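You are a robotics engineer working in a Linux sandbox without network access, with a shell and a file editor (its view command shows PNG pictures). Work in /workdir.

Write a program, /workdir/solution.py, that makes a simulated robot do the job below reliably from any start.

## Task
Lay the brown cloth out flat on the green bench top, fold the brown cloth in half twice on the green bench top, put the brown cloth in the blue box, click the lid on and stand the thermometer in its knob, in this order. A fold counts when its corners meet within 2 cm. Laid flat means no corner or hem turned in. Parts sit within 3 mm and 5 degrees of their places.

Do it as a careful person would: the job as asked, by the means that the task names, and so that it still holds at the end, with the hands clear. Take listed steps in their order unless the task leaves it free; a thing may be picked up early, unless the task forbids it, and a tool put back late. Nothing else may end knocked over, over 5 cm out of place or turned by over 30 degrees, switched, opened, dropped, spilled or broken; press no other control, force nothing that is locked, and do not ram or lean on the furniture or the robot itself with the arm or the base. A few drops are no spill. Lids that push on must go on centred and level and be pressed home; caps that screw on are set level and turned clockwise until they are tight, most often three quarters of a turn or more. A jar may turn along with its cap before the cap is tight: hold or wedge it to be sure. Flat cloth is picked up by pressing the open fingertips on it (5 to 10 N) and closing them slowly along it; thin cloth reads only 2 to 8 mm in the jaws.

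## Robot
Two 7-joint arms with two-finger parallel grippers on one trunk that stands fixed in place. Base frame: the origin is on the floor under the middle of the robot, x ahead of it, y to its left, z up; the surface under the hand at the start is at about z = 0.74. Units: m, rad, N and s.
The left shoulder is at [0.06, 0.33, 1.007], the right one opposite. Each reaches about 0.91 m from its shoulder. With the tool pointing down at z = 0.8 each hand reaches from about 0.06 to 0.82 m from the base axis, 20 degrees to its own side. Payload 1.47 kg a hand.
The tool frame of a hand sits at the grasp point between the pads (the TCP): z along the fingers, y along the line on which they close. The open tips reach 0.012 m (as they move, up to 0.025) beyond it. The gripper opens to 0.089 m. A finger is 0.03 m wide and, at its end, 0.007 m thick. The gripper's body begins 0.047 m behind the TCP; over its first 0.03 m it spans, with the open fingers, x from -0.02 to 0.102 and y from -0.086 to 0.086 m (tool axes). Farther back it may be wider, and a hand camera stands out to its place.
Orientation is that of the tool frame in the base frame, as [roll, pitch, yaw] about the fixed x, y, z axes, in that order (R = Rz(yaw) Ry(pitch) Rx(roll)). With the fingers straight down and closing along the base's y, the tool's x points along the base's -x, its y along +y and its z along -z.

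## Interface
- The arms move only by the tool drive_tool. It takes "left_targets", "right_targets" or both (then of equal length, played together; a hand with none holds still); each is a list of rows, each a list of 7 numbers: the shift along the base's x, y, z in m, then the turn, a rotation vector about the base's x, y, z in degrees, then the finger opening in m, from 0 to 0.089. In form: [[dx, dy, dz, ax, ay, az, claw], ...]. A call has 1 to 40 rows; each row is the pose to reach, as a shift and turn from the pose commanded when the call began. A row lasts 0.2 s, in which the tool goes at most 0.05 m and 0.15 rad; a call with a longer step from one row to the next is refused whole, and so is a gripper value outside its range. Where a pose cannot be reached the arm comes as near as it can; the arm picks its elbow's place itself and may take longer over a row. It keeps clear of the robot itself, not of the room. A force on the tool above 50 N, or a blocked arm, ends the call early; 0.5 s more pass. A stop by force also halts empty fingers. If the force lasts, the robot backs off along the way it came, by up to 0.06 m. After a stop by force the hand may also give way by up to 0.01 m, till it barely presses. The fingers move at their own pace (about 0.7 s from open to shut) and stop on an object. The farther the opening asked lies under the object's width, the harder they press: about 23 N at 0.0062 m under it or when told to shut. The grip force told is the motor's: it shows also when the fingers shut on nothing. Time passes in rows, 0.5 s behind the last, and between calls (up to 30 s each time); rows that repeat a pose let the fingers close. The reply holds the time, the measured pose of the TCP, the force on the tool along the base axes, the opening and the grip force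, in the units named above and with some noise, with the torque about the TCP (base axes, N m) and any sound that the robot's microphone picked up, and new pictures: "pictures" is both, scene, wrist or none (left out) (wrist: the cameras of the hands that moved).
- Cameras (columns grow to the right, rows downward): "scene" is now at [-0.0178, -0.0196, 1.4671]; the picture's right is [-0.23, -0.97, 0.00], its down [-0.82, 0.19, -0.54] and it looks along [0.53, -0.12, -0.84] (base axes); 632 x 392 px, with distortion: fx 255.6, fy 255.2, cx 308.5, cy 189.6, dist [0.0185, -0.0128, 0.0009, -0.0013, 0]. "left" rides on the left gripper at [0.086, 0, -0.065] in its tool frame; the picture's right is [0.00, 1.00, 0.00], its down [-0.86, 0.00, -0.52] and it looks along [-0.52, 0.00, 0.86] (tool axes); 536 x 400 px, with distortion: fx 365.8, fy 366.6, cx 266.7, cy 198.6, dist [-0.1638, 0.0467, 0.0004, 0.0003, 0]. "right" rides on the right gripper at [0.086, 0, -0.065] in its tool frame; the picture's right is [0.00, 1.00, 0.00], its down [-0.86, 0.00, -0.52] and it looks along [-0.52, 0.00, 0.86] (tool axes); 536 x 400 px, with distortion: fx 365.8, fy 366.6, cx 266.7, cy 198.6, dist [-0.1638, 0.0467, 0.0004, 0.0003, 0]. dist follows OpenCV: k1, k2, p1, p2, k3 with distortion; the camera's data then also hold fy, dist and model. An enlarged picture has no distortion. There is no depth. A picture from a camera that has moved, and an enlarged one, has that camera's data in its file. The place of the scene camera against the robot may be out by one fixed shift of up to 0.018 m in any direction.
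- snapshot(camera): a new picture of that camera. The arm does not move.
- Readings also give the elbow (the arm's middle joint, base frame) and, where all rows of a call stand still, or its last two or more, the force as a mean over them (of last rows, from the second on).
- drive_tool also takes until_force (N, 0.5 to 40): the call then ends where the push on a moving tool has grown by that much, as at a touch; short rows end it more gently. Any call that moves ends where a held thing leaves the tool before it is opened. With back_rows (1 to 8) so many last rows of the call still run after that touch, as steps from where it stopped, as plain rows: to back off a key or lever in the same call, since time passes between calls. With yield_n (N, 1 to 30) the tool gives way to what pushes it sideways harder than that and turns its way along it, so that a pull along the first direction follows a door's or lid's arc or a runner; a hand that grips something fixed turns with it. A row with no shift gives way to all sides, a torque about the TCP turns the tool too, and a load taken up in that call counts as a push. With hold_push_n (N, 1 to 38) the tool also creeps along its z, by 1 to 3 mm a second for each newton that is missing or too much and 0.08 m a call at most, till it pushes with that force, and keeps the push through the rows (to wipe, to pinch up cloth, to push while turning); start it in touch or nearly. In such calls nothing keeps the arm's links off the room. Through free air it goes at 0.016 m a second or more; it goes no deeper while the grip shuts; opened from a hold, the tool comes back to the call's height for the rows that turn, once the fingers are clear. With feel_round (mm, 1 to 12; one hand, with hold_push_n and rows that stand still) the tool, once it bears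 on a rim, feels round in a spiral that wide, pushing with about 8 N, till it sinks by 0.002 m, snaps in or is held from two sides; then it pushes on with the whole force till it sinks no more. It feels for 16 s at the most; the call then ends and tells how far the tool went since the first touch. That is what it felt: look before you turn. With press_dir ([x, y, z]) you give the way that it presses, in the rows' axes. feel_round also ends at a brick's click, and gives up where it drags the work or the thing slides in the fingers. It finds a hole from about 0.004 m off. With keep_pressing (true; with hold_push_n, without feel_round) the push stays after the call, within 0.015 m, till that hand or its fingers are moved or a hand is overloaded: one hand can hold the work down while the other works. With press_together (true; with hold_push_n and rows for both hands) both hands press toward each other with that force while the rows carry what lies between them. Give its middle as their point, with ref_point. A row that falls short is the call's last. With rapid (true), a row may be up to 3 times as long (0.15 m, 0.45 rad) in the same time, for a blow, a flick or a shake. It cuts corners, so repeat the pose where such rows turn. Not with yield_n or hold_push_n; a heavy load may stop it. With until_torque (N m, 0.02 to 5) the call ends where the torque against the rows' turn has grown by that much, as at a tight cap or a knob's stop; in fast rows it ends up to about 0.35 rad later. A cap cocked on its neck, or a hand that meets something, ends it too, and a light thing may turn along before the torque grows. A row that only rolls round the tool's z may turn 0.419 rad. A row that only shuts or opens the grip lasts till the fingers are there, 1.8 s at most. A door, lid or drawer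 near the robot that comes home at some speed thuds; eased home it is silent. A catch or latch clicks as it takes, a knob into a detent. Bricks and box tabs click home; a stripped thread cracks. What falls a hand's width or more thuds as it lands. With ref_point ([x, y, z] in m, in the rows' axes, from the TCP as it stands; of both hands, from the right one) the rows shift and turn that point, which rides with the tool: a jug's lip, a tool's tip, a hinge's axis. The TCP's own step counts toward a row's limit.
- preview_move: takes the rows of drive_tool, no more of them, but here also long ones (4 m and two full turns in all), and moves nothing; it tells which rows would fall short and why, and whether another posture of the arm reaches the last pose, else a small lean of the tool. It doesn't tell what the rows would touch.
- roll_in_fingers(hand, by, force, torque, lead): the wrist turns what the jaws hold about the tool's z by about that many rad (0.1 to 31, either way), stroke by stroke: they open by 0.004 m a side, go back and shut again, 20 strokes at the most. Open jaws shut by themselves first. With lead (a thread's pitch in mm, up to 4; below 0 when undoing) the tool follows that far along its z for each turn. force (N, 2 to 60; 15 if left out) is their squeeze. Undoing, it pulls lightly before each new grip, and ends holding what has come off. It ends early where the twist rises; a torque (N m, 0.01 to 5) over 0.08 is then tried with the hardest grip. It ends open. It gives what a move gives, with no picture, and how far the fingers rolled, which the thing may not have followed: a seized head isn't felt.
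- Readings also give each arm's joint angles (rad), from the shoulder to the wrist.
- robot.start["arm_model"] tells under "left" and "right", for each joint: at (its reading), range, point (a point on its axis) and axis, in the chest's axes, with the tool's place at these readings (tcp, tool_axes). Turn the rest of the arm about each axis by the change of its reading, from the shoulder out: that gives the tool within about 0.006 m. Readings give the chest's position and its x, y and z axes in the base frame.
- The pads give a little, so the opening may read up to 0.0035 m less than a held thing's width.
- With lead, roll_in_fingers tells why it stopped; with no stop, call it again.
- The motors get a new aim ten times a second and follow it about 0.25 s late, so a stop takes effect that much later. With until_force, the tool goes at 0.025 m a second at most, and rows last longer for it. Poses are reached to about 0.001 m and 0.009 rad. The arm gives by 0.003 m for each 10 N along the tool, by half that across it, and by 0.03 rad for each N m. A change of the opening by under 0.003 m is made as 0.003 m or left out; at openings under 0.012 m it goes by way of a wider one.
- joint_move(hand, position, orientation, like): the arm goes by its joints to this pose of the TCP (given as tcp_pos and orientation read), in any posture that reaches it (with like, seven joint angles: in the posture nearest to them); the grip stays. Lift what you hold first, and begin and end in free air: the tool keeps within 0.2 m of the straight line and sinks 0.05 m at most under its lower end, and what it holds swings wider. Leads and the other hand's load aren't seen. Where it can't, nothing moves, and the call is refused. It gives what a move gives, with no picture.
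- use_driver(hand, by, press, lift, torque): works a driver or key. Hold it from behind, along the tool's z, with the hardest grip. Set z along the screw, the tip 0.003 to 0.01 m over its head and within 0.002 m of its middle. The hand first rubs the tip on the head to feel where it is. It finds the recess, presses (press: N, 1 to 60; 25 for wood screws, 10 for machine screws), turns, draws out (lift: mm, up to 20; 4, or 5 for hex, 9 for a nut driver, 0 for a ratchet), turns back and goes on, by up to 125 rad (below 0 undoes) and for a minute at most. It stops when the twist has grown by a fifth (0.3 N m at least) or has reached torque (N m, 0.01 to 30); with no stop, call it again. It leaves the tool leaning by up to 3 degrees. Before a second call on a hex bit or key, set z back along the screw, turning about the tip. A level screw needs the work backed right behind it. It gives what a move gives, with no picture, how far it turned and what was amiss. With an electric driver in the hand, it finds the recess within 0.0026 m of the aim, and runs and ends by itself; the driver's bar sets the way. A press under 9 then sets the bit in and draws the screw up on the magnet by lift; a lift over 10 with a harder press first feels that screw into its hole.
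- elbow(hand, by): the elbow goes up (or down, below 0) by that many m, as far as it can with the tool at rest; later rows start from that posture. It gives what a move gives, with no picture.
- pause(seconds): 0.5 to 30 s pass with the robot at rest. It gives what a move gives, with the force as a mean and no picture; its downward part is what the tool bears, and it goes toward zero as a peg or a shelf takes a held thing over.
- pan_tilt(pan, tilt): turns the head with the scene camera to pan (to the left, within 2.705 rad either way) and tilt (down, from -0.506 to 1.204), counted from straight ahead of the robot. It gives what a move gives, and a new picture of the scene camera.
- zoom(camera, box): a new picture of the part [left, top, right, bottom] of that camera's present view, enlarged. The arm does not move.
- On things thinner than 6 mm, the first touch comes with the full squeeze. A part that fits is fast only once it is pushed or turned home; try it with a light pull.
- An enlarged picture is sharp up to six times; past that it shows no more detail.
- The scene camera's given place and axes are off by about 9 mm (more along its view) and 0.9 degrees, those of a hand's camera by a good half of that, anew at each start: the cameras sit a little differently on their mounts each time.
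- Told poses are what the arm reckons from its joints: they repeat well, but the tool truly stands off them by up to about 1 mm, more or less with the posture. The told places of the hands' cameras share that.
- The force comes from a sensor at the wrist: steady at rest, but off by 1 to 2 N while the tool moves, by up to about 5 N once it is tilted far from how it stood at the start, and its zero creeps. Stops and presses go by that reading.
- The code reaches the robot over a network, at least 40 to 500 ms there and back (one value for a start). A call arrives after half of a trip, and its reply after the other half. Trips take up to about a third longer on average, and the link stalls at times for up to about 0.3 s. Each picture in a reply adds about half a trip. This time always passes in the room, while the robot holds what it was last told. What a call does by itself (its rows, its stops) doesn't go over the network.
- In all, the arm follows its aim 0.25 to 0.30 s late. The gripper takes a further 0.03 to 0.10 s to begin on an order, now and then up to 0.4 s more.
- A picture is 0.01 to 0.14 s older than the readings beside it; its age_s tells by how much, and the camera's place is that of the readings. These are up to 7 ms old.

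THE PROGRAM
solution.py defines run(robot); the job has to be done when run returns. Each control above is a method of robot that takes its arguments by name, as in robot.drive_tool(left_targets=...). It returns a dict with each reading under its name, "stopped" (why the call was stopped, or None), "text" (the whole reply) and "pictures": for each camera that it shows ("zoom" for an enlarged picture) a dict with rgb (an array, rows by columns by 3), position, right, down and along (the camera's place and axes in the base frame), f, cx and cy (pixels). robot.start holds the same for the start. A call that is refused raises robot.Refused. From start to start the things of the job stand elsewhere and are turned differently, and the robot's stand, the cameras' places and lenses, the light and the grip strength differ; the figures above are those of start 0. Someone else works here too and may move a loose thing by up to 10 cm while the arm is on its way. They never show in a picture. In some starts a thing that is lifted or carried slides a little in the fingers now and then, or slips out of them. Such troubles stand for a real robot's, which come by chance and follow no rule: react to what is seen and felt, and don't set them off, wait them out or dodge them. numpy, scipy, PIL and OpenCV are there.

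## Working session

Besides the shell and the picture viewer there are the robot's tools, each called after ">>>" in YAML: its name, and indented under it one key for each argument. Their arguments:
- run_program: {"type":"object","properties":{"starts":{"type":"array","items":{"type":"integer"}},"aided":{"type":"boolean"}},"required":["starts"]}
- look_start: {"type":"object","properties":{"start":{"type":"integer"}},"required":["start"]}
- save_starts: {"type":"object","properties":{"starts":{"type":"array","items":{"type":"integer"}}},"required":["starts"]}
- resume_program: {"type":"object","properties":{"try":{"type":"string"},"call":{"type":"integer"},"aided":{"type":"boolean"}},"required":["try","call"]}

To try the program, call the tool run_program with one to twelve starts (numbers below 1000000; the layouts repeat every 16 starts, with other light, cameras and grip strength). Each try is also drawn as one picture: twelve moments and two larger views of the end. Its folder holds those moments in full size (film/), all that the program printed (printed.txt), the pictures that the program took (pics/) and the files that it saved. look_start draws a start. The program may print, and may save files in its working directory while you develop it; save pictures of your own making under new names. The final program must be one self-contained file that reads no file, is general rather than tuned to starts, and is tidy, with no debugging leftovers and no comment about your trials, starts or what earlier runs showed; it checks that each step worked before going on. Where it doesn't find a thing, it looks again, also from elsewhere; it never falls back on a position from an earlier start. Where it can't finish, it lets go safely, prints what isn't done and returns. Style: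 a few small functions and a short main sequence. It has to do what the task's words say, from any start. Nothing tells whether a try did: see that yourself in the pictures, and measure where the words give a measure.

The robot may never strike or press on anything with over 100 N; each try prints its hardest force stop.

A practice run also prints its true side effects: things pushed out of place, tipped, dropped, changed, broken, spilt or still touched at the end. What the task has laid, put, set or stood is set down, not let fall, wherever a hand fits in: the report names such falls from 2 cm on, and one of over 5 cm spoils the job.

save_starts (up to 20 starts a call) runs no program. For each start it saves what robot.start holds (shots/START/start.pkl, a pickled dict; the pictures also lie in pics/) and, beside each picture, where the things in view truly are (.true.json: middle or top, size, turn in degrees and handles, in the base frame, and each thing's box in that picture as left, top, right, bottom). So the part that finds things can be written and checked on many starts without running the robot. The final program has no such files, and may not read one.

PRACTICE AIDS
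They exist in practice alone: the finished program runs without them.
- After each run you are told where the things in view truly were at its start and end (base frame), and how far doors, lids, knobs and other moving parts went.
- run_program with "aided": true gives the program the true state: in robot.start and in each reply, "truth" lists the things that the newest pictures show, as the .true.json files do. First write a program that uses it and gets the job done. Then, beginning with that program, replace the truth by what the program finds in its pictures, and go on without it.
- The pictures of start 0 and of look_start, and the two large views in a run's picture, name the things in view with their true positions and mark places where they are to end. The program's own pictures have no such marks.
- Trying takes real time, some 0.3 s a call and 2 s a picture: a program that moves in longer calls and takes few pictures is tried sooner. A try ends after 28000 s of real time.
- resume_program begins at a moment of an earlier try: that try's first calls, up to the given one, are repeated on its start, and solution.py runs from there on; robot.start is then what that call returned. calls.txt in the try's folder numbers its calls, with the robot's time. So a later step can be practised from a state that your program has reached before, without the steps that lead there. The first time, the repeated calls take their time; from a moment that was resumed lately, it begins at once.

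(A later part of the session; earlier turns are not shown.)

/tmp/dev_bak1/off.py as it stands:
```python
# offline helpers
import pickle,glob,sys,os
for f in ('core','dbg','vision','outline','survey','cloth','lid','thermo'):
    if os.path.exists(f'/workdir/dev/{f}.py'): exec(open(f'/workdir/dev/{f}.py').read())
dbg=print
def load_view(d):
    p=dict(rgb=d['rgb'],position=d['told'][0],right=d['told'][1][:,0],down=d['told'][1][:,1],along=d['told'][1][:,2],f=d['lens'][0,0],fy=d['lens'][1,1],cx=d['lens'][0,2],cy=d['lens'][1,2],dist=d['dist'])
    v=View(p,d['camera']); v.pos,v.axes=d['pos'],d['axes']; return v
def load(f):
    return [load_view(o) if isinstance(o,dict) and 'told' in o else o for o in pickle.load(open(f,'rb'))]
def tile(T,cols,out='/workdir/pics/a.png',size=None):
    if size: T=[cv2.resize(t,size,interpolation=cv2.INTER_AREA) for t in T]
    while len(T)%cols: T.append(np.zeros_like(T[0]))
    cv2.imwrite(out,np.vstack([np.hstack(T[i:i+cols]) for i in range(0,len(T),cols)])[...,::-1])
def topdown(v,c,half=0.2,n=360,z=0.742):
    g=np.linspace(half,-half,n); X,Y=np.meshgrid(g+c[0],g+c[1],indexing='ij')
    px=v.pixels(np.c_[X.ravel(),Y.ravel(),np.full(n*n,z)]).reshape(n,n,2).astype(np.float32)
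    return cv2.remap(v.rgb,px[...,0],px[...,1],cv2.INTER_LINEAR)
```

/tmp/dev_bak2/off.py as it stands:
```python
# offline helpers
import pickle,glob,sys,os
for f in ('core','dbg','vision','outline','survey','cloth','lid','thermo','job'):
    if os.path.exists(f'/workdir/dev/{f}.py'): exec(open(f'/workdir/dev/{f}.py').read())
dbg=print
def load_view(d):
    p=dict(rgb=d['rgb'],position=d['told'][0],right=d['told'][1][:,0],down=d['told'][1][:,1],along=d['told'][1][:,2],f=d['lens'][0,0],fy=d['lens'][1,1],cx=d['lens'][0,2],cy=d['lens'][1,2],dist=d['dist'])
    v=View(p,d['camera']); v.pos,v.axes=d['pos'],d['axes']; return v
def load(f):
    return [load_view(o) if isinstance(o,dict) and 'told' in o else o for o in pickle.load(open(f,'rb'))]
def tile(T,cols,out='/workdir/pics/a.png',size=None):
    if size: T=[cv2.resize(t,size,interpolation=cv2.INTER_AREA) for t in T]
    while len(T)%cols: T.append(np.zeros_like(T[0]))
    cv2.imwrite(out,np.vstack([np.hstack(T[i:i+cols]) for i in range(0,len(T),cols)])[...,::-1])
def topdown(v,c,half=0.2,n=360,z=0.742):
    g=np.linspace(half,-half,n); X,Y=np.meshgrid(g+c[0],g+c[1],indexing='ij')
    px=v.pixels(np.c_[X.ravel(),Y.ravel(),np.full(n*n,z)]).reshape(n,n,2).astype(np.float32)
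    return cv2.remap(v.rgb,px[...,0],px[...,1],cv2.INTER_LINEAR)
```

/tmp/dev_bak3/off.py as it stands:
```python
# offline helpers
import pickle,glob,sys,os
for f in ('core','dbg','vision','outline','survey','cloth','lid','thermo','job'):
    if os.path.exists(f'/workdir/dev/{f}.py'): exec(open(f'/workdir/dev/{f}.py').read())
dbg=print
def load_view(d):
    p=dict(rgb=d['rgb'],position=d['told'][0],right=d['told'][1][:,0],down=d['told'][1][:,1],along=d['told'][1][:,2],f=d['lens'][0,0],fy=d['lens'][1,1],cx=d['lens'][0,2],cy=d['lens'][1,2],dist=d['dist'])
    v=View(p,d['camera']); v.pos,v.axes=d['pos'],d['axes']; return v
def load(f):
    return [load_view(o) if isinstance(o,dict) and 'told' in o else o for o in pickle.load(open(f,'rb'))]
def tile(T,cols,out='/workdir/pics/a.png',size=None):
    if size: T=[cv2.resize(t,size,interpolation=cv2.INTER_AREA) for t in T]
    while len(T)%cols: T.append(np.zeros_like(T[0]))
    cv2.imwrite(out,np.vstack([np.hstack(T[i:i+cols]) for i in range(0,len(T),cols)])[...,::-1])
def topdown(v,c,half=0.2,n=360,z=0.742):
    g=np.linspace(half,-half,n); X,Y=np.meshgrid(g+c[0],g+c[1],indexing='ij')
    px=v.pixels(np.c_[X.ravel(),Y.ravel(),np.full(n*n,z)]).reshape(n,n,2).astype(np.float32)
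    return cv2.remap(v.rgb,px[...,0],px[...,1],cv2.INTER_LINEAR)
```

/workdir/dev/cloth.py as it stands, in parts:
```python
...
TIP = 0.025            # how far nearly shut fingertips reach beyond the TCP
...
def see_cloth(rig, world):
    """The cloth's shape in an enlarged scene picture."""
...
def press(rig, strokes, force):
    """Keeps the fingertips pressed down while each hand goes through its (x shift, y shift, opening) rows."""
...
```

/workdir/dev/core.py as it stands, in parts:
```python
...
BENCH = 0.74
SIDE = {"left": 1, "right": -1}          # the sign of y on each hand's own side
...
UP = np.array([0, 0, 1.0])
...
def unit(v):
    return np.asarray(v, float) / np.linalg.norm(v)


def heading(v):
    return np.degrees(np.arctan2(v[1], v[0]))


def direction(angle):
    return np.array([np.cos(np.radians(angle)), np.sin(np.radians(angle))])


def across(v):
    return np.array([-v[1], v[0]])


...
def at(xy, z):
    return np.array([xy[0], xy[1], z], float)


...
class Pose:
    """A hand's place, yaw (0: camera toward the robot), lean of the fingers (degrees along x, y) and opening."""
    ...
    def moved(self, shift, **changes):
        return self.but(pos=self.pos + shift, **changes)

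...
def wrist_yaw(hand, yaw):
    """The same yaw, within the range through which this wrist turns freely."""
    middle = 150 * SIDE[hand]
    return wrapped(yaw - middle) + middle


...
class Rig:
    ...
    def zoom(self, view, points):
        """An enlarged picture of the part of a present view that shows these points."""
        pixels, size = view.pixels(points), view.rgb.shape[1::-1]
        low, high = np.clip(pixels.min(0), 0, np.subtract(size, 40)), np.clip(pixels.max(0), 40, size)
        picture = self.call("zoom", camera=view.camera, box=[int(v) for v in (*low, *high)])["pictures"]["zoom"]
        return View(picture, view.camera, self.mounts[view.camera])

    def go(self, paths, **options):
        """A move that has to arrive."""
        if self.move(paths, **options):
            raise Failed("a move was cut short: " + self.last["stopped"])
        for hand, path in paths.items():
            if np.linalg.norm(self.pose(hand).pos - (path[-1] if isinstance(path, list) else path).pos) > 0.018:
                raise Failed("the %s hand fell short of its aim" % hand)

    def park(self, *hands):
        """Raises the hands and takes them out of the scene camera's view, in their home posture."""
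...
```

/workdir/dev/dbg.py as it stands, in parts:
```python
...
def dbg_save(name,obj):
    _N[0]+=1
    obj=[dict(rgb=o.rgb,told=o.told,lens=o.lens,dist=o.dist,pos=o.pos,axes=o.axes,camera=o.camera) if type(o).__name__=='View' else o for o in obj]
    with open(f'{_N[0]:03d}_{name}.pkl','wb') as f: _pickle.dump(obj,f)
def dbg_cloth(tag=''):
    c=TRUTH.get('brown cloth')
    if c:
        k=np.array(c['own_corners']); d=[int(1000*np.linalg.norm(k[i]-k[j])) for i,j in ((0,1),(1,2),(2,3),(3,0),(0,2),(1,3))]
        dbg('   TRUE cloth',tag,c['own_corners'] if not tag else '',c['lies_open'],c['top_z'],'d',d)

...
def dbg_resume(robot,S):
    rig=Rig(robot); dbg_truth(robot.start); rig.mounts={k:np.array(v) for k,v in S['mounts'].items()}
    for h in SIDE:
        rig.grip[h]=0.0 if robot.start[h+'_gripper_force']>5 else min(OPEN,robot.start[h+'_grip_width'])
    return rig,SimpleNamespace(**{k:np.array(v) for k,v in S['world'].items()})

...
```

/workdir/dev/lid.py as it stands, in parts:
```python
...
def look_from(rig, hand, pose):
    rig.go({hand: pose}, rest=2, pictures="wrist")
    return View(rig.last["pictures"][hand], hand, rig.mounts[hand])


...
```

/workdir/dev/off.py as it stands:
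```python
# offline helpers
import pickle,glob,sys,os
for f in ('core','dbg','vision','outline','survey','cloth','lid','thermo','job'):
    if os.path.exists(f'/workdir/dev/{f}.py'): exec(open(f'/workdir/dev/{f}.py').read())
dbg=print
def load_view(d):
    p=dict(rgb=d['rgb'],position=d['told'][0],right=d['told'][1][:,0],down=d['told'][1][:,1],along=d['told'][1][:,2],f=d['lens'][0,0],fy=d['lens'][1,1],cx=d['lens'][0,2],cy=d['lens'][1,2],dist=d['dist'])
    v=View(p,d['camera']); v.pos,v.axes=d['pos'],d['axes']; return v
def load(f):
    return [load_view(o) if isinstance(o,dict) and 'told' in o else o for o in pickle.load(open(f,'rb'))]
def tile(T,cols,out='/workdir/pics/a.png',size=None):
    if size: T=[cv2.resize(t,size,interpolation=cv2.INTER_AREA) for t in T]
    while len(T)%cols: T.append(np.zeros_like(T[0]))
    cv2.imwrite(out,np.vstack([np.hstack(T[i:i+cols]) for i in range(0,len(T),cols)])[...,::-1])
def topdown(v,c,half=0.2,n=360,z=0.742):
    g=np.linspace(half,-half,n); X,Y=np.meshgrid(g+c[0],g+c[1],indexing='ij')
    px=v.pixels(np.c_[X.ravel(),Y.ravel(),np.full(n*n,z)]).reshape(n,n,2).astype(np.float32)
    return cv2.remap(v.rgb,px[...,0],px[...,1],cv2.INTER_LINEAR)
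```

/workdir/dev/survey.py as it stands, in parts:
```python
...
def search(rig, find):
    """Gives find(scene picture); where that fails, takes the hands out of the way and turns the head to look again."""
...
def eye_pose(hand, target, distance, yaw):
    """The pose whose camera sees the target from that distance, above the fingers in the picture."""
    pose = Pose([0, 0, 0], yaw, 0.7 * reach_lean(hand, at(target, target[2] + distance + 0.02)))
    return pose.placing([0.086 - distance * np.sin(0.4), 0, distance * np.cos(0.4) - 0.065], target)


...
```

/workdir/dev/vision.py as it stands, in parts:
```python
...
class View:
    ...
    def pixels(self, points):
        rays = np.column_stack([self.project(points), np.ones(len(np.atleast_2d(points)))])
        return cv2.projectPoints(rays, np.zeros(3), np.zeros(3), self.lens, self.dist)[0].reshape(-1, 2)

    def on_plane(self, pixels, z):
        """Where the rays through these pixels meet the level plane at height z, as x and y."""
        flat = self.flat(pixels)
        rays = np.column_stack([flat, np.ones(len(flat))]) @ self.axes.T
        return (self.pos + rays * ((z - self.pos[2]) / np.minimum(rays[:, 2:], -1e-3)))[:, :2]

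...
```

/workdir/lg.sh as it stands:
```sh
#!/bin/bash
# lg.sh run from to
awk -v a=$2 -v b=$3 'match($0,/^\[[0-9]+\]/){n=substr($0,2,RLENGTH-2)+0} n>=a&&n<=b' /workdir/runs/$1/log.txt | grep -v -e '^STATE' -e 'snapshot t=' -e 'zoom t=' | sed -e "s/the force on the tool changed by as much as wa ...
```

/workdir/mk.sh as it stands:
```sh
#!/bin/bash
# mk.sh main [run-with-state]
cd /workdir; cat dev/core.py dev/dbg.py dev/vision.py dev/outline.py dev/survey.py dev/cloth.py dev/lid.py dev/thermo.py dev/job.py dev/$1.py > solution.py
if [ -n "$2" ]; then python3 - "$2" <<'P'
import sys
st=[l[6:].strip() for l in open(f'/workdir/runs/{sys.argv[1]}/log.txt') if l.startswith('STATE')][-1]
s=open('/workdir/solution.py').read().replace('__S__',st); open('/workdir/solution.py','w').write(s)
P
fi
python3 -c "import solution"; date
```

```bash
cd /workdir && grep -n -B4 "^STAGE" runs/029_start6/log.txt | grep -e zoom -e STAGE | cut -c1-100 | head -30; grep -n -B4 "^STAGE" runs/029_start11/log.txt | grep -e zoom -e STAGE | cut -c1-100 | head -30; cat /tmp/tipz.py; ls runs/029_start6 | head -30; head -5 runs/029_start6/calls.txt
```

```text
53-[40] zoom<see_cloth<pack_cloth zoom t=47.9 4.43 times
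56:STAGE -1 real 78
83-[60] zoom<see_cloth<pack_cloth zoom t=97.7 3.42 times
86:STAGE -1 real 271
117-[84] zoom<see_cloth<pack_cloth zoom t=155.0 3.39 times
120:STAGE -1 real 574
143-[100] zoom<see_cloth<pack_cloth zoom t=193.1 3.30 times
146:STAGE -1 real 698
168-[115] zoom<see_cloth<pack_cloth zoom t=225.1 3.27 times
171:STAGE -1 real 814
193-[130] zoom<see_cloth<pack_cloth zoom t=257.2 3.27 times
196:STAGE -1 real 921
218-[145] zoom<see_cloth<pack_cloth zoom t=289.9 3.17 times
221:STAGE -1 real 1027
243-[160] zoom<see_cloth<pack_cloth zoom t=322.0 3.36 times
246:STAGE -1 real 1123
268-[175] zoom<see_cloth<pack_cloth zoom t=353.7 3.30 times
271:STAGE -1 real 1220
297-[194] zoom<see_cloth<pack_cloth zoom t=397.7 3.33 times
300:STAGE -1 real 1366
322-[209] zoom<see_cloth<pack_cloth zoom t=429.0 3.30 times
325:STAGE -1 real 1466
73-[57] zoom<see_cloth<pack_cloth zoom t=80.8 6.60 times
76:STAGE -1 real 129
107-[81] zoom<see_cloth<pack_cloth zoom t=138.0 4.58 times
110:STAGE -1 real 445
133-[97] zoom<see_cloth<pack_cloth zoom t=174.4 4.48 times
136:STAGE -1 real 566
163-[117] zoom<see_cloth<pack_cloth zoom t=220.5 4.38 times
166:STAGE -1 real 722
192-[136] zoom<see_cloth<pack_cloth zoom t=261.6 4.53 times
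195:STAGE -1 real 874
221-[155] zoom<see_cloth<pack_cloth zoom t=309.8 4.63 times
224:STAGE -1 real 1046
250-[174] zoom<see_cloth<pack_cloth zoom t=356.4 4.53 times
253:STAGE -1 real 1184
275-[189] zoom<see_cloth<pack_cloth zoom t=391.1 4.69 times
278:STAGE -1 real 1297
297-[202] zoom<see_cloth<pack_cloth zoom t=419.1 4.63 times
300:STAGE -1 real 1359
322-[217] zoom<see_cloth<pack_cloth zoom t=452.6 4.69 times
325:STAGE -1 real 1450
347-[232] zoom<see_cloth<pack_cloth zoom t=486.0 4.63 times
350:STAGE -1 real 1528
exec(open('/workdir/dev/off.py').read())
T=[]
for a in sys.argv[2:]:
    r,n,ks=a.split(':')
    v,line,tr=load(f'runs/{r}/{int(n):03d}_cloth.pkl')
    for k in ks:
        P=np.array(tr['own_corners'][int(k)]); p=v.pixels([P])[0]; w=55
        im=cv2.getRectSubPix(v.rgb,(2*w,2*w),(float(p[0]),float(p[1]))); im=cv2.resize(im,(260,260),interpolation=cv2.INTER_CUBIC)
        im=np.clip((im.astype(float)-30)*1.5,0,255).astype(np.uint8)
        cv2.circle(im,(130,130),2,(255,0,0),-1); cv2.putText(im,'%s %s c%s z%d'%(r.replace('_start','_'),n,k,(P[2]-0.741)*1000),(3,12),0,0.4,(255,255,0),1); T.append(im)
tile(T,int(sys.argv[1]))
001_cloth.pkl
002_cloth.pkl
003_cloth.pkl
004_cloth.pkl
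005_cloth.pkl
006_cloth.pkl
007_cloth.pkl
008_cloth.pkl
009_cloth.pkl
010_cloth.pkl
011_cloth.pkl
calls.txt
film
film.png
log.txt
pics
printed.txt
solution.py
1 5.0 s joint_move
2 7.0 s joint_move
3 7.1 s snapshot
4 7.2 s snapshot
5 7.3 s zoom
```

```bash
cd /workdir && python3 - <<'E'
import json,glob
f=sorted(glob.glob('shots/*/pics/*scene*.true.json'))[0]
for t in json.load(open(f)) if isinstance(json.load(open(f)),list) else json.load(open(f)).values():
    if 'cloth' in str(t)[:200]: print(t)
E
nproc; free -g | head -2; python3 -c "import mujoco" ; python3 -c "import numba"; which gcc g++ cc
```

```text
[{'name': 'brown cloth', 'centre': [0.44, -0.105, 0.758], 'corners': [[0.54, -0.074, 0.744], [0.345, 0.009, 0.742], [0.323, -0.166, 0.75], [0.497, -0.181, 0.773]], 'top_z': 0.8, 'own_corners': [[0.477, -0.031, 0.741], [0.545, -0.1, 0.742], [0.331, -0.171, 0.741], [0.345, 0.009, 0.742]], 'lies_open': 0.33, 'box': [274, 165, 334, 229]}, {'name': 'green bench top', 'top': [0.6, -0.1, 0.74], 'size': [1.18, 0.68], 'yaw': -90.0}, {'name': 'blue box', 'top': [0.47, -0.425, 0.798], 'size': [0.212, 0.212], 'yaw': -90.0}, {'name': 'thermometer', 'centre': [0.311, 0.16, 0.76], 'size': [0.04, 0.04, 0.04], 'yaw': 68.0, 'tilt': 0, 'foot_top_z': [0.74, 0.78], 'box': [214, 234, 229, 249]}, {'name': 'white lid', 'centre': [0.599, 0.144, 0.76], 'size': [0.23, 0.23, 0.04], 'yaw': 70.0, 'tilt': 0, 'foot_top_z': [0.74, 0.78], 'box': [181, 139, 263, 197]}, {'name': 'blue box', 'centre': [0.47, -0.425, 0.791], 'size': [0.224, 0.224, 0.102], 'yaw': -90.0, 'tilt': 0, 'foot_top_z': [0.74, 0.842], 'box': [351, 120, 447, 200]}, {'name': 'thermometer stand', 'centre': [0.33, 0.225, 0.758], 'size': [0.09, 0.07, 0.036], 'yaw': -90.0, 'tilt': 0, 'foot_top_z': [0.74, 0.776], 'box': [185, 229, 218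, 258]}]
2
               total        used        free      shared  buff/cache   available
Mem:               3           0           3           0           0           3Traceback (most recent call last):
  File "<string>", line 1, in <module>
    import numba
ModuleNotFoundError: No module named 'numba'
which: no gcc in (/usr/local/sbin:/usr/local/bin:/usr/sbin:/usr/bin:/sbin:/bin)
which: no g++ in (/usr/local/sbin:/usr/local/bin:/usr/sbin:/usr/bin:/sbin:/bin)
which: no cc in (/usr/local/sbin:/usr/local/bin:/usr/sbin:/usr/bin:/sbin:/bin)
```

```bash
cd /workdir && cp -r dev /tmp/dev_bak4 && cat > dev/e14.py <<'E'
P=dict(tilt=12,inset=0.001,bite4=0.034,off=0.003,pics=False,drag=0.11,rounds=11,diag=0.037,jaw=0.036)
def closeup(rig,hand,p,yaws,dist=0.15,lean=0):
    for yaw in yaws:
        pose=eye_pose(hand,at(p,BENCH),dist,wrist_yaw(hand,yaw))
        v=look_from(rig,hand,pose)
        z=rig.zoom(v,[at(p[:2]+0.06*direction(d),BENCH) for d in range(0,360,45)])
        dbg_cloth(); dbg_save('close',[z])
def run(robot):
    rig,world=dbg_resume(robot,__S__)
    cloth=see_cloth(rig,world)
    K=np.array(TRUTH['brown cloth']['own_corners']); k=K[:,2].argmax()
    c=cloth.corners[np.argmin(np.linalg.norm(cloth.corners-K[k,:2],axis=1))]
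    inward=unit(cloth.middle-c); hand='left' if c[1]>cloth.middle[1] else 'right'
    closeup(rig,hand,c+0.03*inward,[heading(inward),heading(inward)+90*SIDE[hand]])
    # one finger stays inside, the other sweeps outward over the tip
    p=c+0.05*inward
    pose=Pose(at(p,BENCH+TIP),wrist_yaw(hand,heading(inward)+90),grip=0.012)
    rig.go({hand:[pose.moved(0.04*UP),pose.moved(0.005*UP)]},step=0.02)
    press(rig,{hand:[(0,0,0.012)]*6},4)
    press(rig,{hand:[(*(-inward*0.022*k/14),0.012+0.044*k/14) for k in range(1,15)]+[(*(-inward*0.022),0.056)]*5},6)
    rig.go({hand:rig.pose(hand).moved(0.05*UP)},step=0.02)
    closeup(rig,hand,c+0.03*inward,[heading(inward)+90*SIDE[hand],heading(inward)])
    rig.park(hand); see_cloth(rig,world)
E
./mk.sh e14 029_start6
```

```text
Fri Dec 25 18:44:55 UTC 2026
```

>>> resume_program:
  try: "029_start6"
  call: 97
  aided: true

```text
start 6: the program ran to its end; ended at 229 s after 17 calls; force stops 0; side effects: none; picture: runs/030_start6/film.png
truly, at the start (base frame, m): brown cloth middle [0.515, 0.082, 0.756], its own corners [[0.569, 0.121, 0.741], [0.618, 0.088, 0.752], [0.45, -0.022, 0.741], [0.506, 0.191, 0.742]], 33% lying open; green bench top top [0.65, 0.05, 0.74], turned -90.0 degrees; blue box top [0.52, -0.275, 0.798], turned -90.0 degrees; thermometer middle [0.492, 0.308, 0.76], turned 58.0 degrees; white lid middle [0.773, 0.264, 0.76], turned -107.0 degrees; blue box middle [0.52, -0.275, 0.791], turned -90.0 degrees; thermometer stand middle [0.38, 0.375, 0.758], turned -90.0 degrees
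truly, at the end (base frame, m): brown cloth middle [0.51, 0.094, 0.742], its own corners [[0.354, -0.071, 0.746], [0.344, 0.252, 0.742], [0.659, 0.258, 0.746], [0.67, -0.058, 0.756]], 97% lying open; green bench top top [0.65, 0.05, 0.74], turned -90.0 degrees; blue box top [0.52, -0.275, 0.798], turned -90.0 degrees; thermometer middle [0.492, 0.308, 0.76], turned 58.0 degrees; white lid middle [0.734, 0.443, 0.76], turned -89.0 degrees; thermometer stand middle [0.38, 0.375, 0.758], turned -90.0 degrees; blue box middle [0.52, -0.275, 0.791], turned -90.0 degrees
```

```bash
cd /workdir && ./lg.sh 030_start6 0 100 220; ls runs/030_start6 runs/030_start6/pics; cat mont.py; cat dev/off.py; python3 mont.py pics/a.png 2 700 runs/030_start6/pics/*zoom*.png
```

```text
   TRUE cloth  [[0.353,-0.071,0.745],[0.344,0.252,0.742],[0.659,0.258,0.746],[0.651,-0.04,0.757]] 0.97 0.757 d [323,315,298,299,449,423]
   SEEN sides [0.3241 0.3203 0.3195 0.3261] blunt 0.0179 dent 0.0126 bulge 0.0030 area 1.011
[4] go<look_from<closeup  t=197.8 | r [0.6344,-0.0189,0.8131] y-223 l[0,0] F[-0.1,-0.1,0.7] w0.089
   TRUE cloth  [[0.353,-0.071,0.745],[0.344,0.252,0.742],[0.659,0.258,0.746],[0.651,-0.04,0.757]] 0.97 0.757 d [323,315,298,299,449,423]
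[6] go<look_from<closeup  t=201.3 | r [0.674,-0.0188,0.8136] y-313 l[0,0] F[0.0,0.0,0.5] w0.089
   TRUE cloth  [[0.353,-0.071,0.745],[0.344,0.252,0.742],[0.659,0.258,0.746],[0.651,-0.04,0.757]] 0.97 0.757 d [323,315,298,299,449,423]
[8] go  t=207.1 | r [0.6402,-0.0242,0.7699] y-133 l[0,0] F[0.1,0.2,0.3] w0.0115
[9] press  t=208.9 | r [0.6416,-0.0237,0.7663] y-133 l[0,0] F[-0.1,-0.4,3.6] w0.0115
[10] press  t=213.2 | r [0.6573,-0.0376,0.7629] y-133 l[0,0] F[-1.3,-0.1,6.5] w0.057
[11] go  t=214.6 | r [0.6573,-0.039,0.8092] y-133 l[0,0] F[0.1,-0.2,0.8] w0.0563
[12] go<look_from<closeup  t=220.2 | r [0.673,-0.0184,0.813] y-313 l[0,0] F[-0.1,-0.1,0.5] w0.0864
   TRUE cloth  [[0.354,-0.071,0.746],[0.344,0.252,0.742],[0.659,0.258,0.746],[0.67,-0.058,0.756]] 0.97 0.756 d [323,315,316,316,448,450]
[14] go<look_from<closeup  t=223.7 | r [0.6355,-0.0186,0.8132] y-223 l[0,0] F[0.1,0.0,0.2] w0.0864
   TRUE cloth  [[0.354,-0.071,0.746],[0.344,0.252,0.742],[0.659,0.258,0.746],[0.67,-0.058,0.756]] 0.97 0.756 d [323,315,316,316,448,450]
[16] park  t=228.5 | r [0.3494,-0.4404,1.0994] y-90 l[0,0] F[0.2,0.3,0.3] w0.0864 q[0.6,-0.8,-0.6,2.2,-0.4,1.6,-1.5]
   TRUE cloth  [[0.354,-0.071,0.746],[0.344,0.252,0.742],[0.659,0.258,0.746],[0.67,-0.058,0.756]] 0.97 0.756 d [323,315,316,316,448,450]
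   SEEN sides [0.3243 0.3213 0.3198 0.3256] blunt 0.0052 dent 0.0038 bulge 0.0053 area 1.017
runs/030_start6:
001_cloth.pkl
002_close.pkl
003_close.pkl
004_close.pkl
005_close.pkl
006_cloth.pkl
calls.txt
film
film.png
log.txt
pics
printed.txt
solution.py

runs/030_start6/pics:
123_scene.json
123_scene.png
124_zoom.json
124_zoom.png
125_right.json
125_right.png
126_zoom.json
126_zoom.png
127_right.json
127_right.png
128_zoom.json
128_zoom.png
134_right.json
134_right.png
136_zoom.json
136_zoom.png
137_right.json
137_right.png
138_zoom.json
138_zoom.png
140_scene.json
140_scene.png
141_zoom.json
141_zoom.png
import sys,glob
from PIL import Image, ImageDraw
def mont(files,out,cols=3,w=536):
    ims=[Image.open(f).convert('RGB') for f in files]
    ims=[i.resize((w,int(i.height*w/i.width))) for i in ims]
    h=max(i.height for i in ims)
    rows=(len(ims)+cols-1)//cols
    M=Image.new('RGB',(w*cols,h*rows))
    for k,i in enumerate(ims):
        ImageDraw.Draw(i).text((3,3),'/'.join(files[k].split('/')[-3:]).replace('/pics','').replace('.png',''),fill=(255,255,0))
        M.paste(i,((k%cols)*w,(k//cols)*h))
    M.save(out)
if __name__=='__main__':
    mont(sys.argv[4:],sys.argv[1],int(sys.argv[2]),int(sys.argv[3]))
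# offline helpers
import pickle,glob,sys,os
for f in ('core','dbg','vision','outline','survey','cloth','lid','thermo','job'):
    if os.path.exists(f'/workdir/dev/{f}.py'): exec(open(f'/workdir/dev/{f}.py').read())
dbg=print
def load_view(d):
    p=dict(rgb=d['rgb'],position=d['told'][0],right=d['told'][1][:,0],down=d['told'][1][:,1],along=d['told'][1][:,2],f=d['lens'][0,0],fy=d['lens'][1,1],cx=d['lens'][0,2],cy=d['lens'][1,2],dist=d['dist'])
    v=View(p,d['camera']); v.pos,v.axes=d['pos'],d['axes']; return v
def load(f):
    return [load_view(o) if isinstance(o,dict) and 'told' in o else o for o in pickle.load(open(f,'rb'))]
def tile(T,cols,out='/workdir/pics/a.png',size=None):
    if size: T=[cv2.resize(t,size,interpolation=cv2.INTER_AREA) for t in T]
    while len(T)%cols: T.append(np.zeros_like(T[0]))
    cv2.imwrite(out,np.vstack([np.hstack(T[i:i+cols]) for i in range(0,len(T),cols)])[...,::-1])
def topdown(v,c,half=0.2,n=360,z=0.742):
    g=np.linspace(half,-half,n); X,Y=np.meshgrid(g+c[0],g+c[1],indexing='ij')
    px=v.pixels(np.c_[X.ravel(),Y.ravel(),np.full(n*n,z)]).reshape(n,n,2).astype(np.float32)
    return cv2.remap(v.rgb,px[...,0],px[...,1],cv2.INTER_LINEAR)
```

View /workdir/pics/a.png

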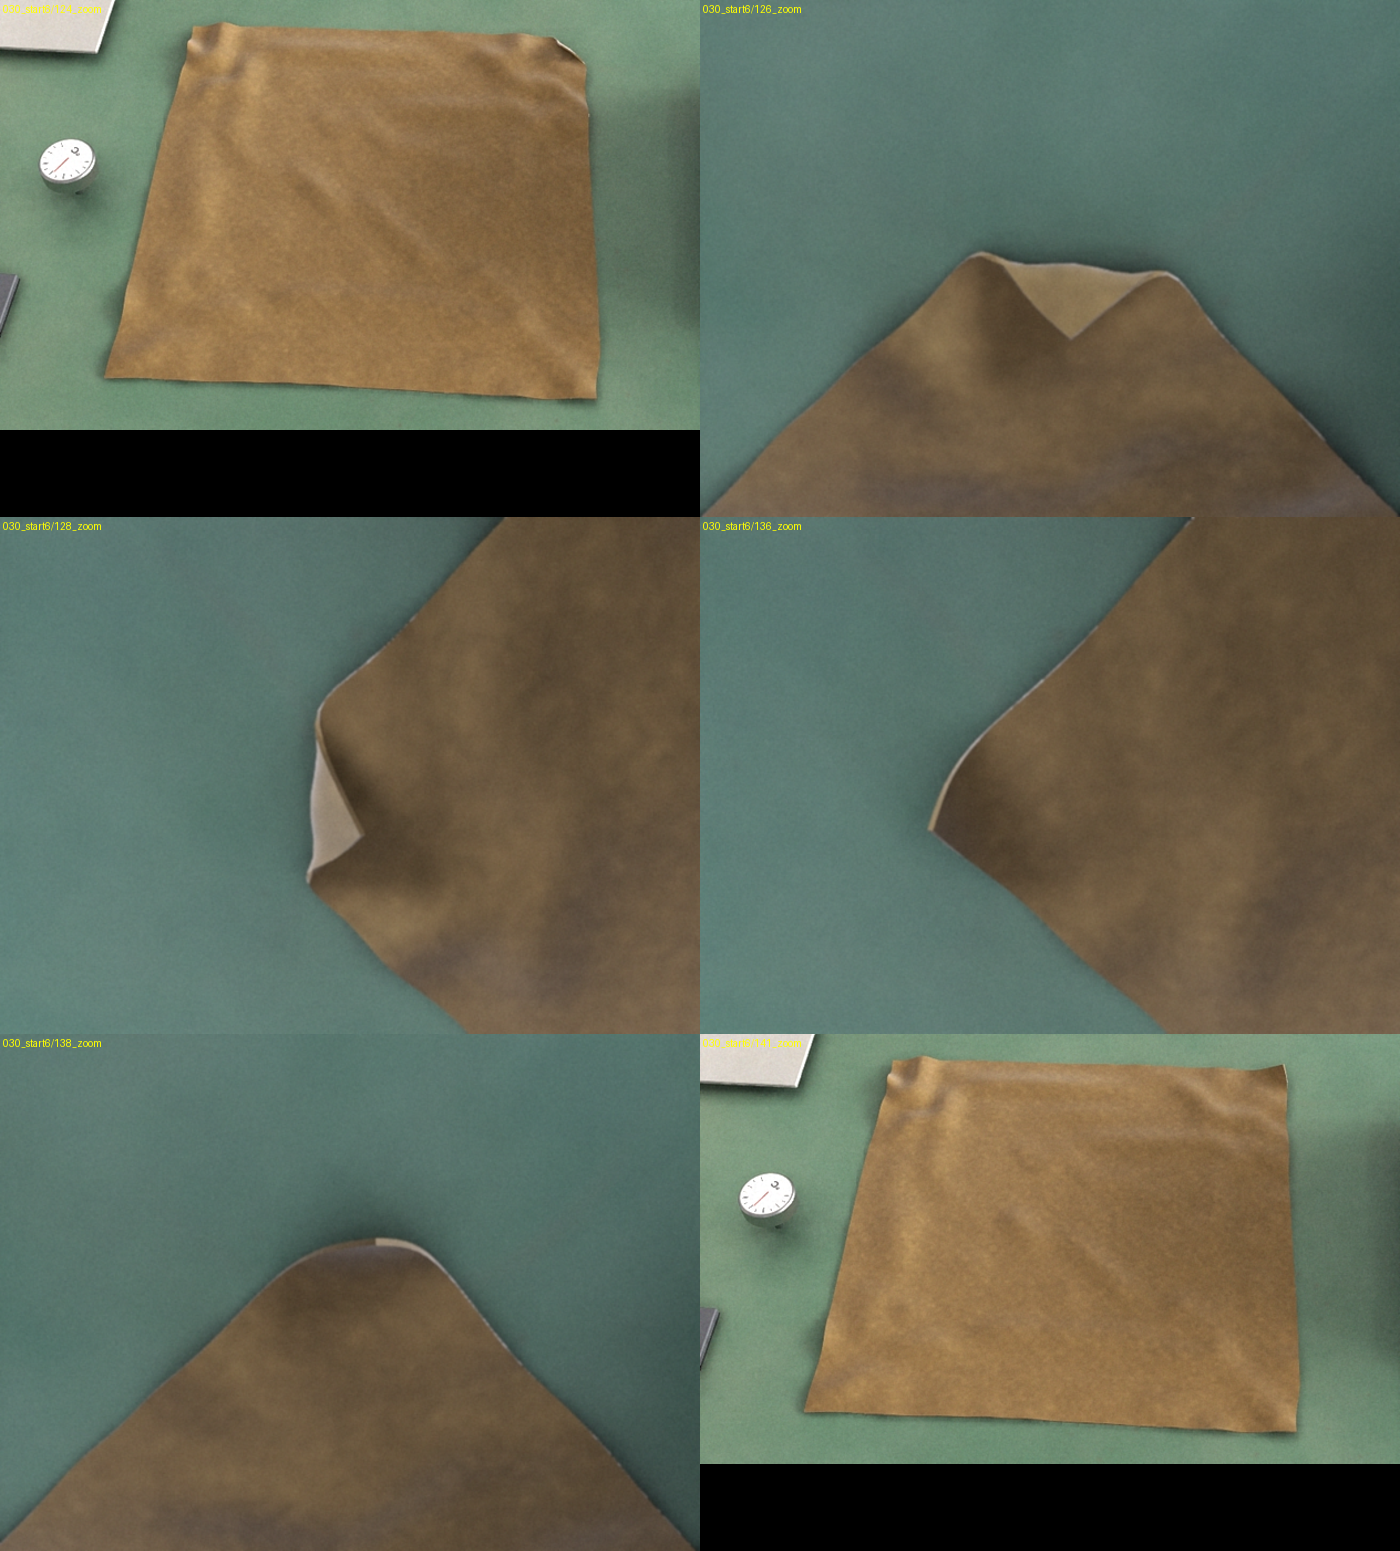

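```bash
cd /workdir && cat > /tmp/fz.py <<'E'
exec(open('/workdir/dev/off.py').read())
T=[]; n=int(sys.argv[2])
for a in sys.argv[3:]:
    r,ns=a.split(':')
    for k in ns.split(','):
        v,line,tr=load(f'runs/{r}/{int(k):03d}_cloth.pkl')
        c=(line.max(0)+line.min(0))/2; half=np.ptp(line,axis=0).max()/2+0.02
        im=topdown(v,c,half,n); im=np.clip((im.astype(float)-25)*1.4,0,255).astype(np.uint8)
        if tr and 'own_corners' in tr:
            for j,P in enumerate(tr['own_corners']):
                q=v.on_plane(v.pixels([P]),0.742)[0]
                p=(int((half-(q[1]-c[1]))/2/half*n),int((half-(q[0]-c[0]))/2/half*n))
                cv2.circle(im,p,2,(255,0,0),-1); cv2.putText(im,'%d z%d'%(j,(P[2]-0.741)*1000),(p[0]-25,p[1]-6+(14 if j%2 else 0)),0,0.35,(255,255,255),1)
        cv2.putText(im,'%s %s'%(r.replace('_start','_'),k),(3,12),0,0.4,(255,255,0),1); T.append(im)
tile(T,int(sys.argv[1]))
E
python3 /tmp/fz.py 4 400 029_start3:4,5,6 029_start4:3,4,5 029_start7:3,4,5 029_start7:10,11 029_start9:11
```

```text
(no output)
```

View /workdir/pics/a.png

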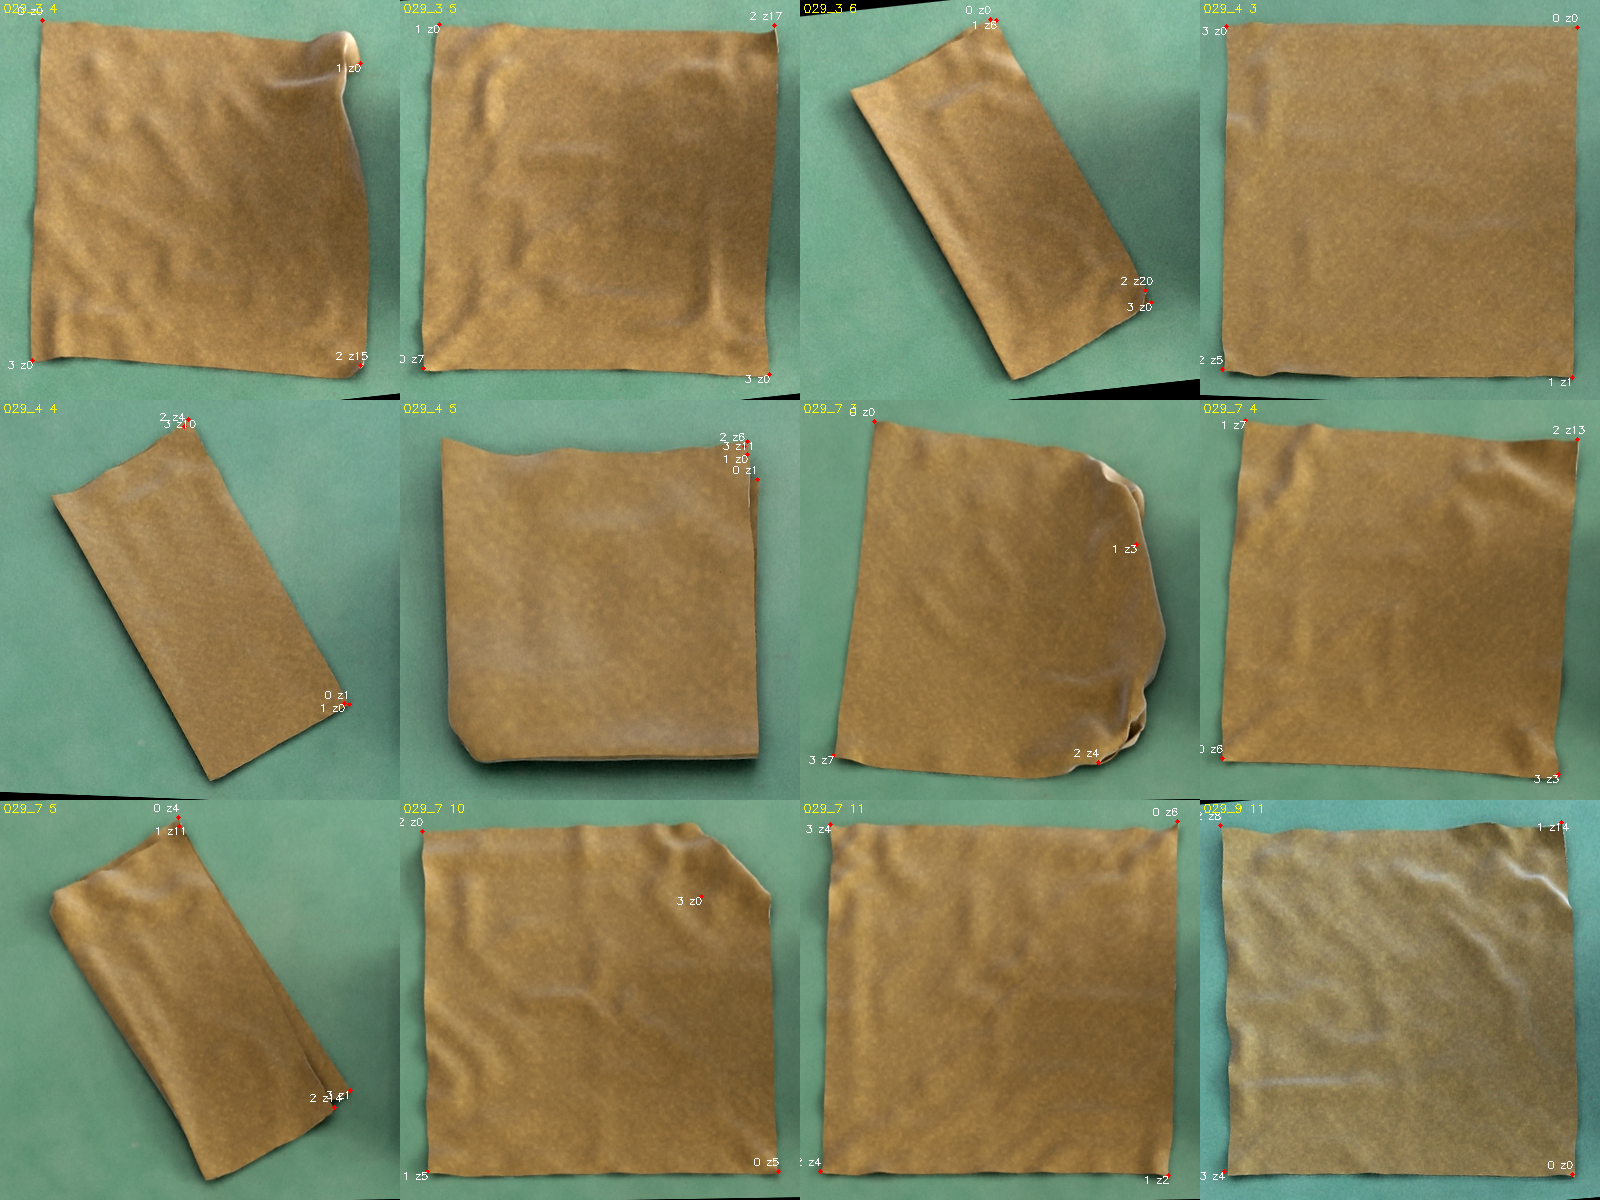

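```bash
cd /workdir && cat /tmp/plans.py; cat > /tmp/seq.py <<'E'
# seq.py COLS PX run:from-to ... : states with the pinches really taken (from the log) and true corners
exec(open('/workdir/dev/off.py').read())
import ast
T=[]; n=int(sys.argv[2])
for a in sys.argv[3:]:
    r,rg=(a.split(':')+['1-99'])[:2]; lo,hi=map(int,rg.split('-'))
    L=open(f'runs/{r}/log.txt').read().split('SEEN')[1:]
    for k,(f,part) in enumerate(zip(sorted(glob.glob(f'runs/{r}/*_cloth.pkl')),L),1):
        if not lo<=k<=hi: continue
        v,line,tr=load(f)
        c=(line.max(0)+line.min(0))/2; half=0.19
        im=topdown(v,c,half,n); im=np.clip((im.astype(float)-25)*1.4,0,255).astype(np.uint8)
        px=lambda q:(int((half-(q[1]-c[1]))/2/half*n),int((half-(q[0]-c[0]))/2/half*n))
        if tr and 'own_corners' in tr:
            for j,Pt in enumerate(tr['own_corners']):
                p=px(v.on_plane(v.pixels([Pt]),0.742)[0])
                cv2.circle(im,p,2,(255,0,0),-1); cv2.putText(im,'%d z%d'%(j,(Pt[2]-0.741)*1000),(p[0]-25,p[1]-6+(18 if j%2 else 0)),0,0.38,(255,255,255),1)
        for l in part.split('\n'):
            if re.match(r'\[\d+\] go<pinch',l):
                for h,x,y,yaw,w in re.findall(r'\| (l|r) \[([-\d.]+), ([-\d.]+), [-\d.]+\] y(-?\d+) .*? w([\d.]+)',l):
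                    p=np.array([float(x),float(y)]); d=direction(float(yaw)+90); e=across(d)
                    for s in(-1,1): cv2.line(im,px(p+s*d*float(w)/2-0.012*e),px(p+s*d*float(w)/2+0.012*e),(0,255,255) if h=='l' else (255,0,255),1)
        st=re.search(r'STAGE (\S+)',part)
        cv2.putText(im,'%s #%d s%s %s'%(r.replace('_start','_'),k,st and st.group(1),'FAIL' if 'FAILED' in part.split('DONE')[0] else ''),(3,12),0,0.4,(255,255,0),1); T.append(im)
tile(T,int(sys.argv[1]))
E
python3 /tmp/seq.py 5 330 029_start11:1-5 029_start6:1-5 029_start3:1-5 029_start9:1-3 029_start7:2-3
```

```text
exec(open('/workdir/dev/off.py').read()); P=dict(diag=0.037,jaw=0.036)
T=[]
for d in sys.argv[3:]:
  for f in (sorted(glob.glob(d+'/*_cloth.pkl')) if os.path.isdir(d) else [d]):
    sts=[l[6:] for l in open(os.path.dirname(f)+'/log.txt') if l.startswith('STATE')]
    if not sts: continue
    w=SimpleNamespace(**{k:np.array(v) for k,v in eval(sts[-1])['world'].items()}); w.let_go=[]
    v,line,tr=load(f); cl=shape_of(v,line); n=int(sys.argv[2])
    if os.environ.get('SPREAD') and (cl.area<HEAP or folds_shown(cl)==0): continue
    c=(line.min(0)+line.max(0))/2; half=max(0.12,np.ptp(line,axis=0).max()/2+0.02); im=topdown(v,c,half,n)
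    px=lambda P:(int((c[1]+half-P[1])/(2*half)*n),int((c[0]+half-P[0])/(2*half)*n))
    for p in tr['own_corners'] if tr else []: cv2.circle(im,px(p),2,(255,255,255),-1)
    pl=hem_plans(w,cl) if folds_shown(cl)<0 else []
    if pl:
        for h,k in pl[0][1].items():
            e=direction(k.pose.yaw+90)*k.jaw/2
            for s in(1,-1): cv2.line(im,px(k.point+s*e+0.015*across(unit(e))),px(k.point+s*e-0.015*across(unit(e))),(255,0,0) if h=='left' else (0,0,255),2)
    cv2.putText(im,f.split('/')[-2].replace('_start','_')+' '+f.split('/')[-1][:3]+' %d %s'%(folds_shown(cl),'%.1f'%pl[0][0] if pl else ''),(3,12),0,0.4,(255,255,0),1); T.append(im)
tile(T,int(sys.argv[1]))
```

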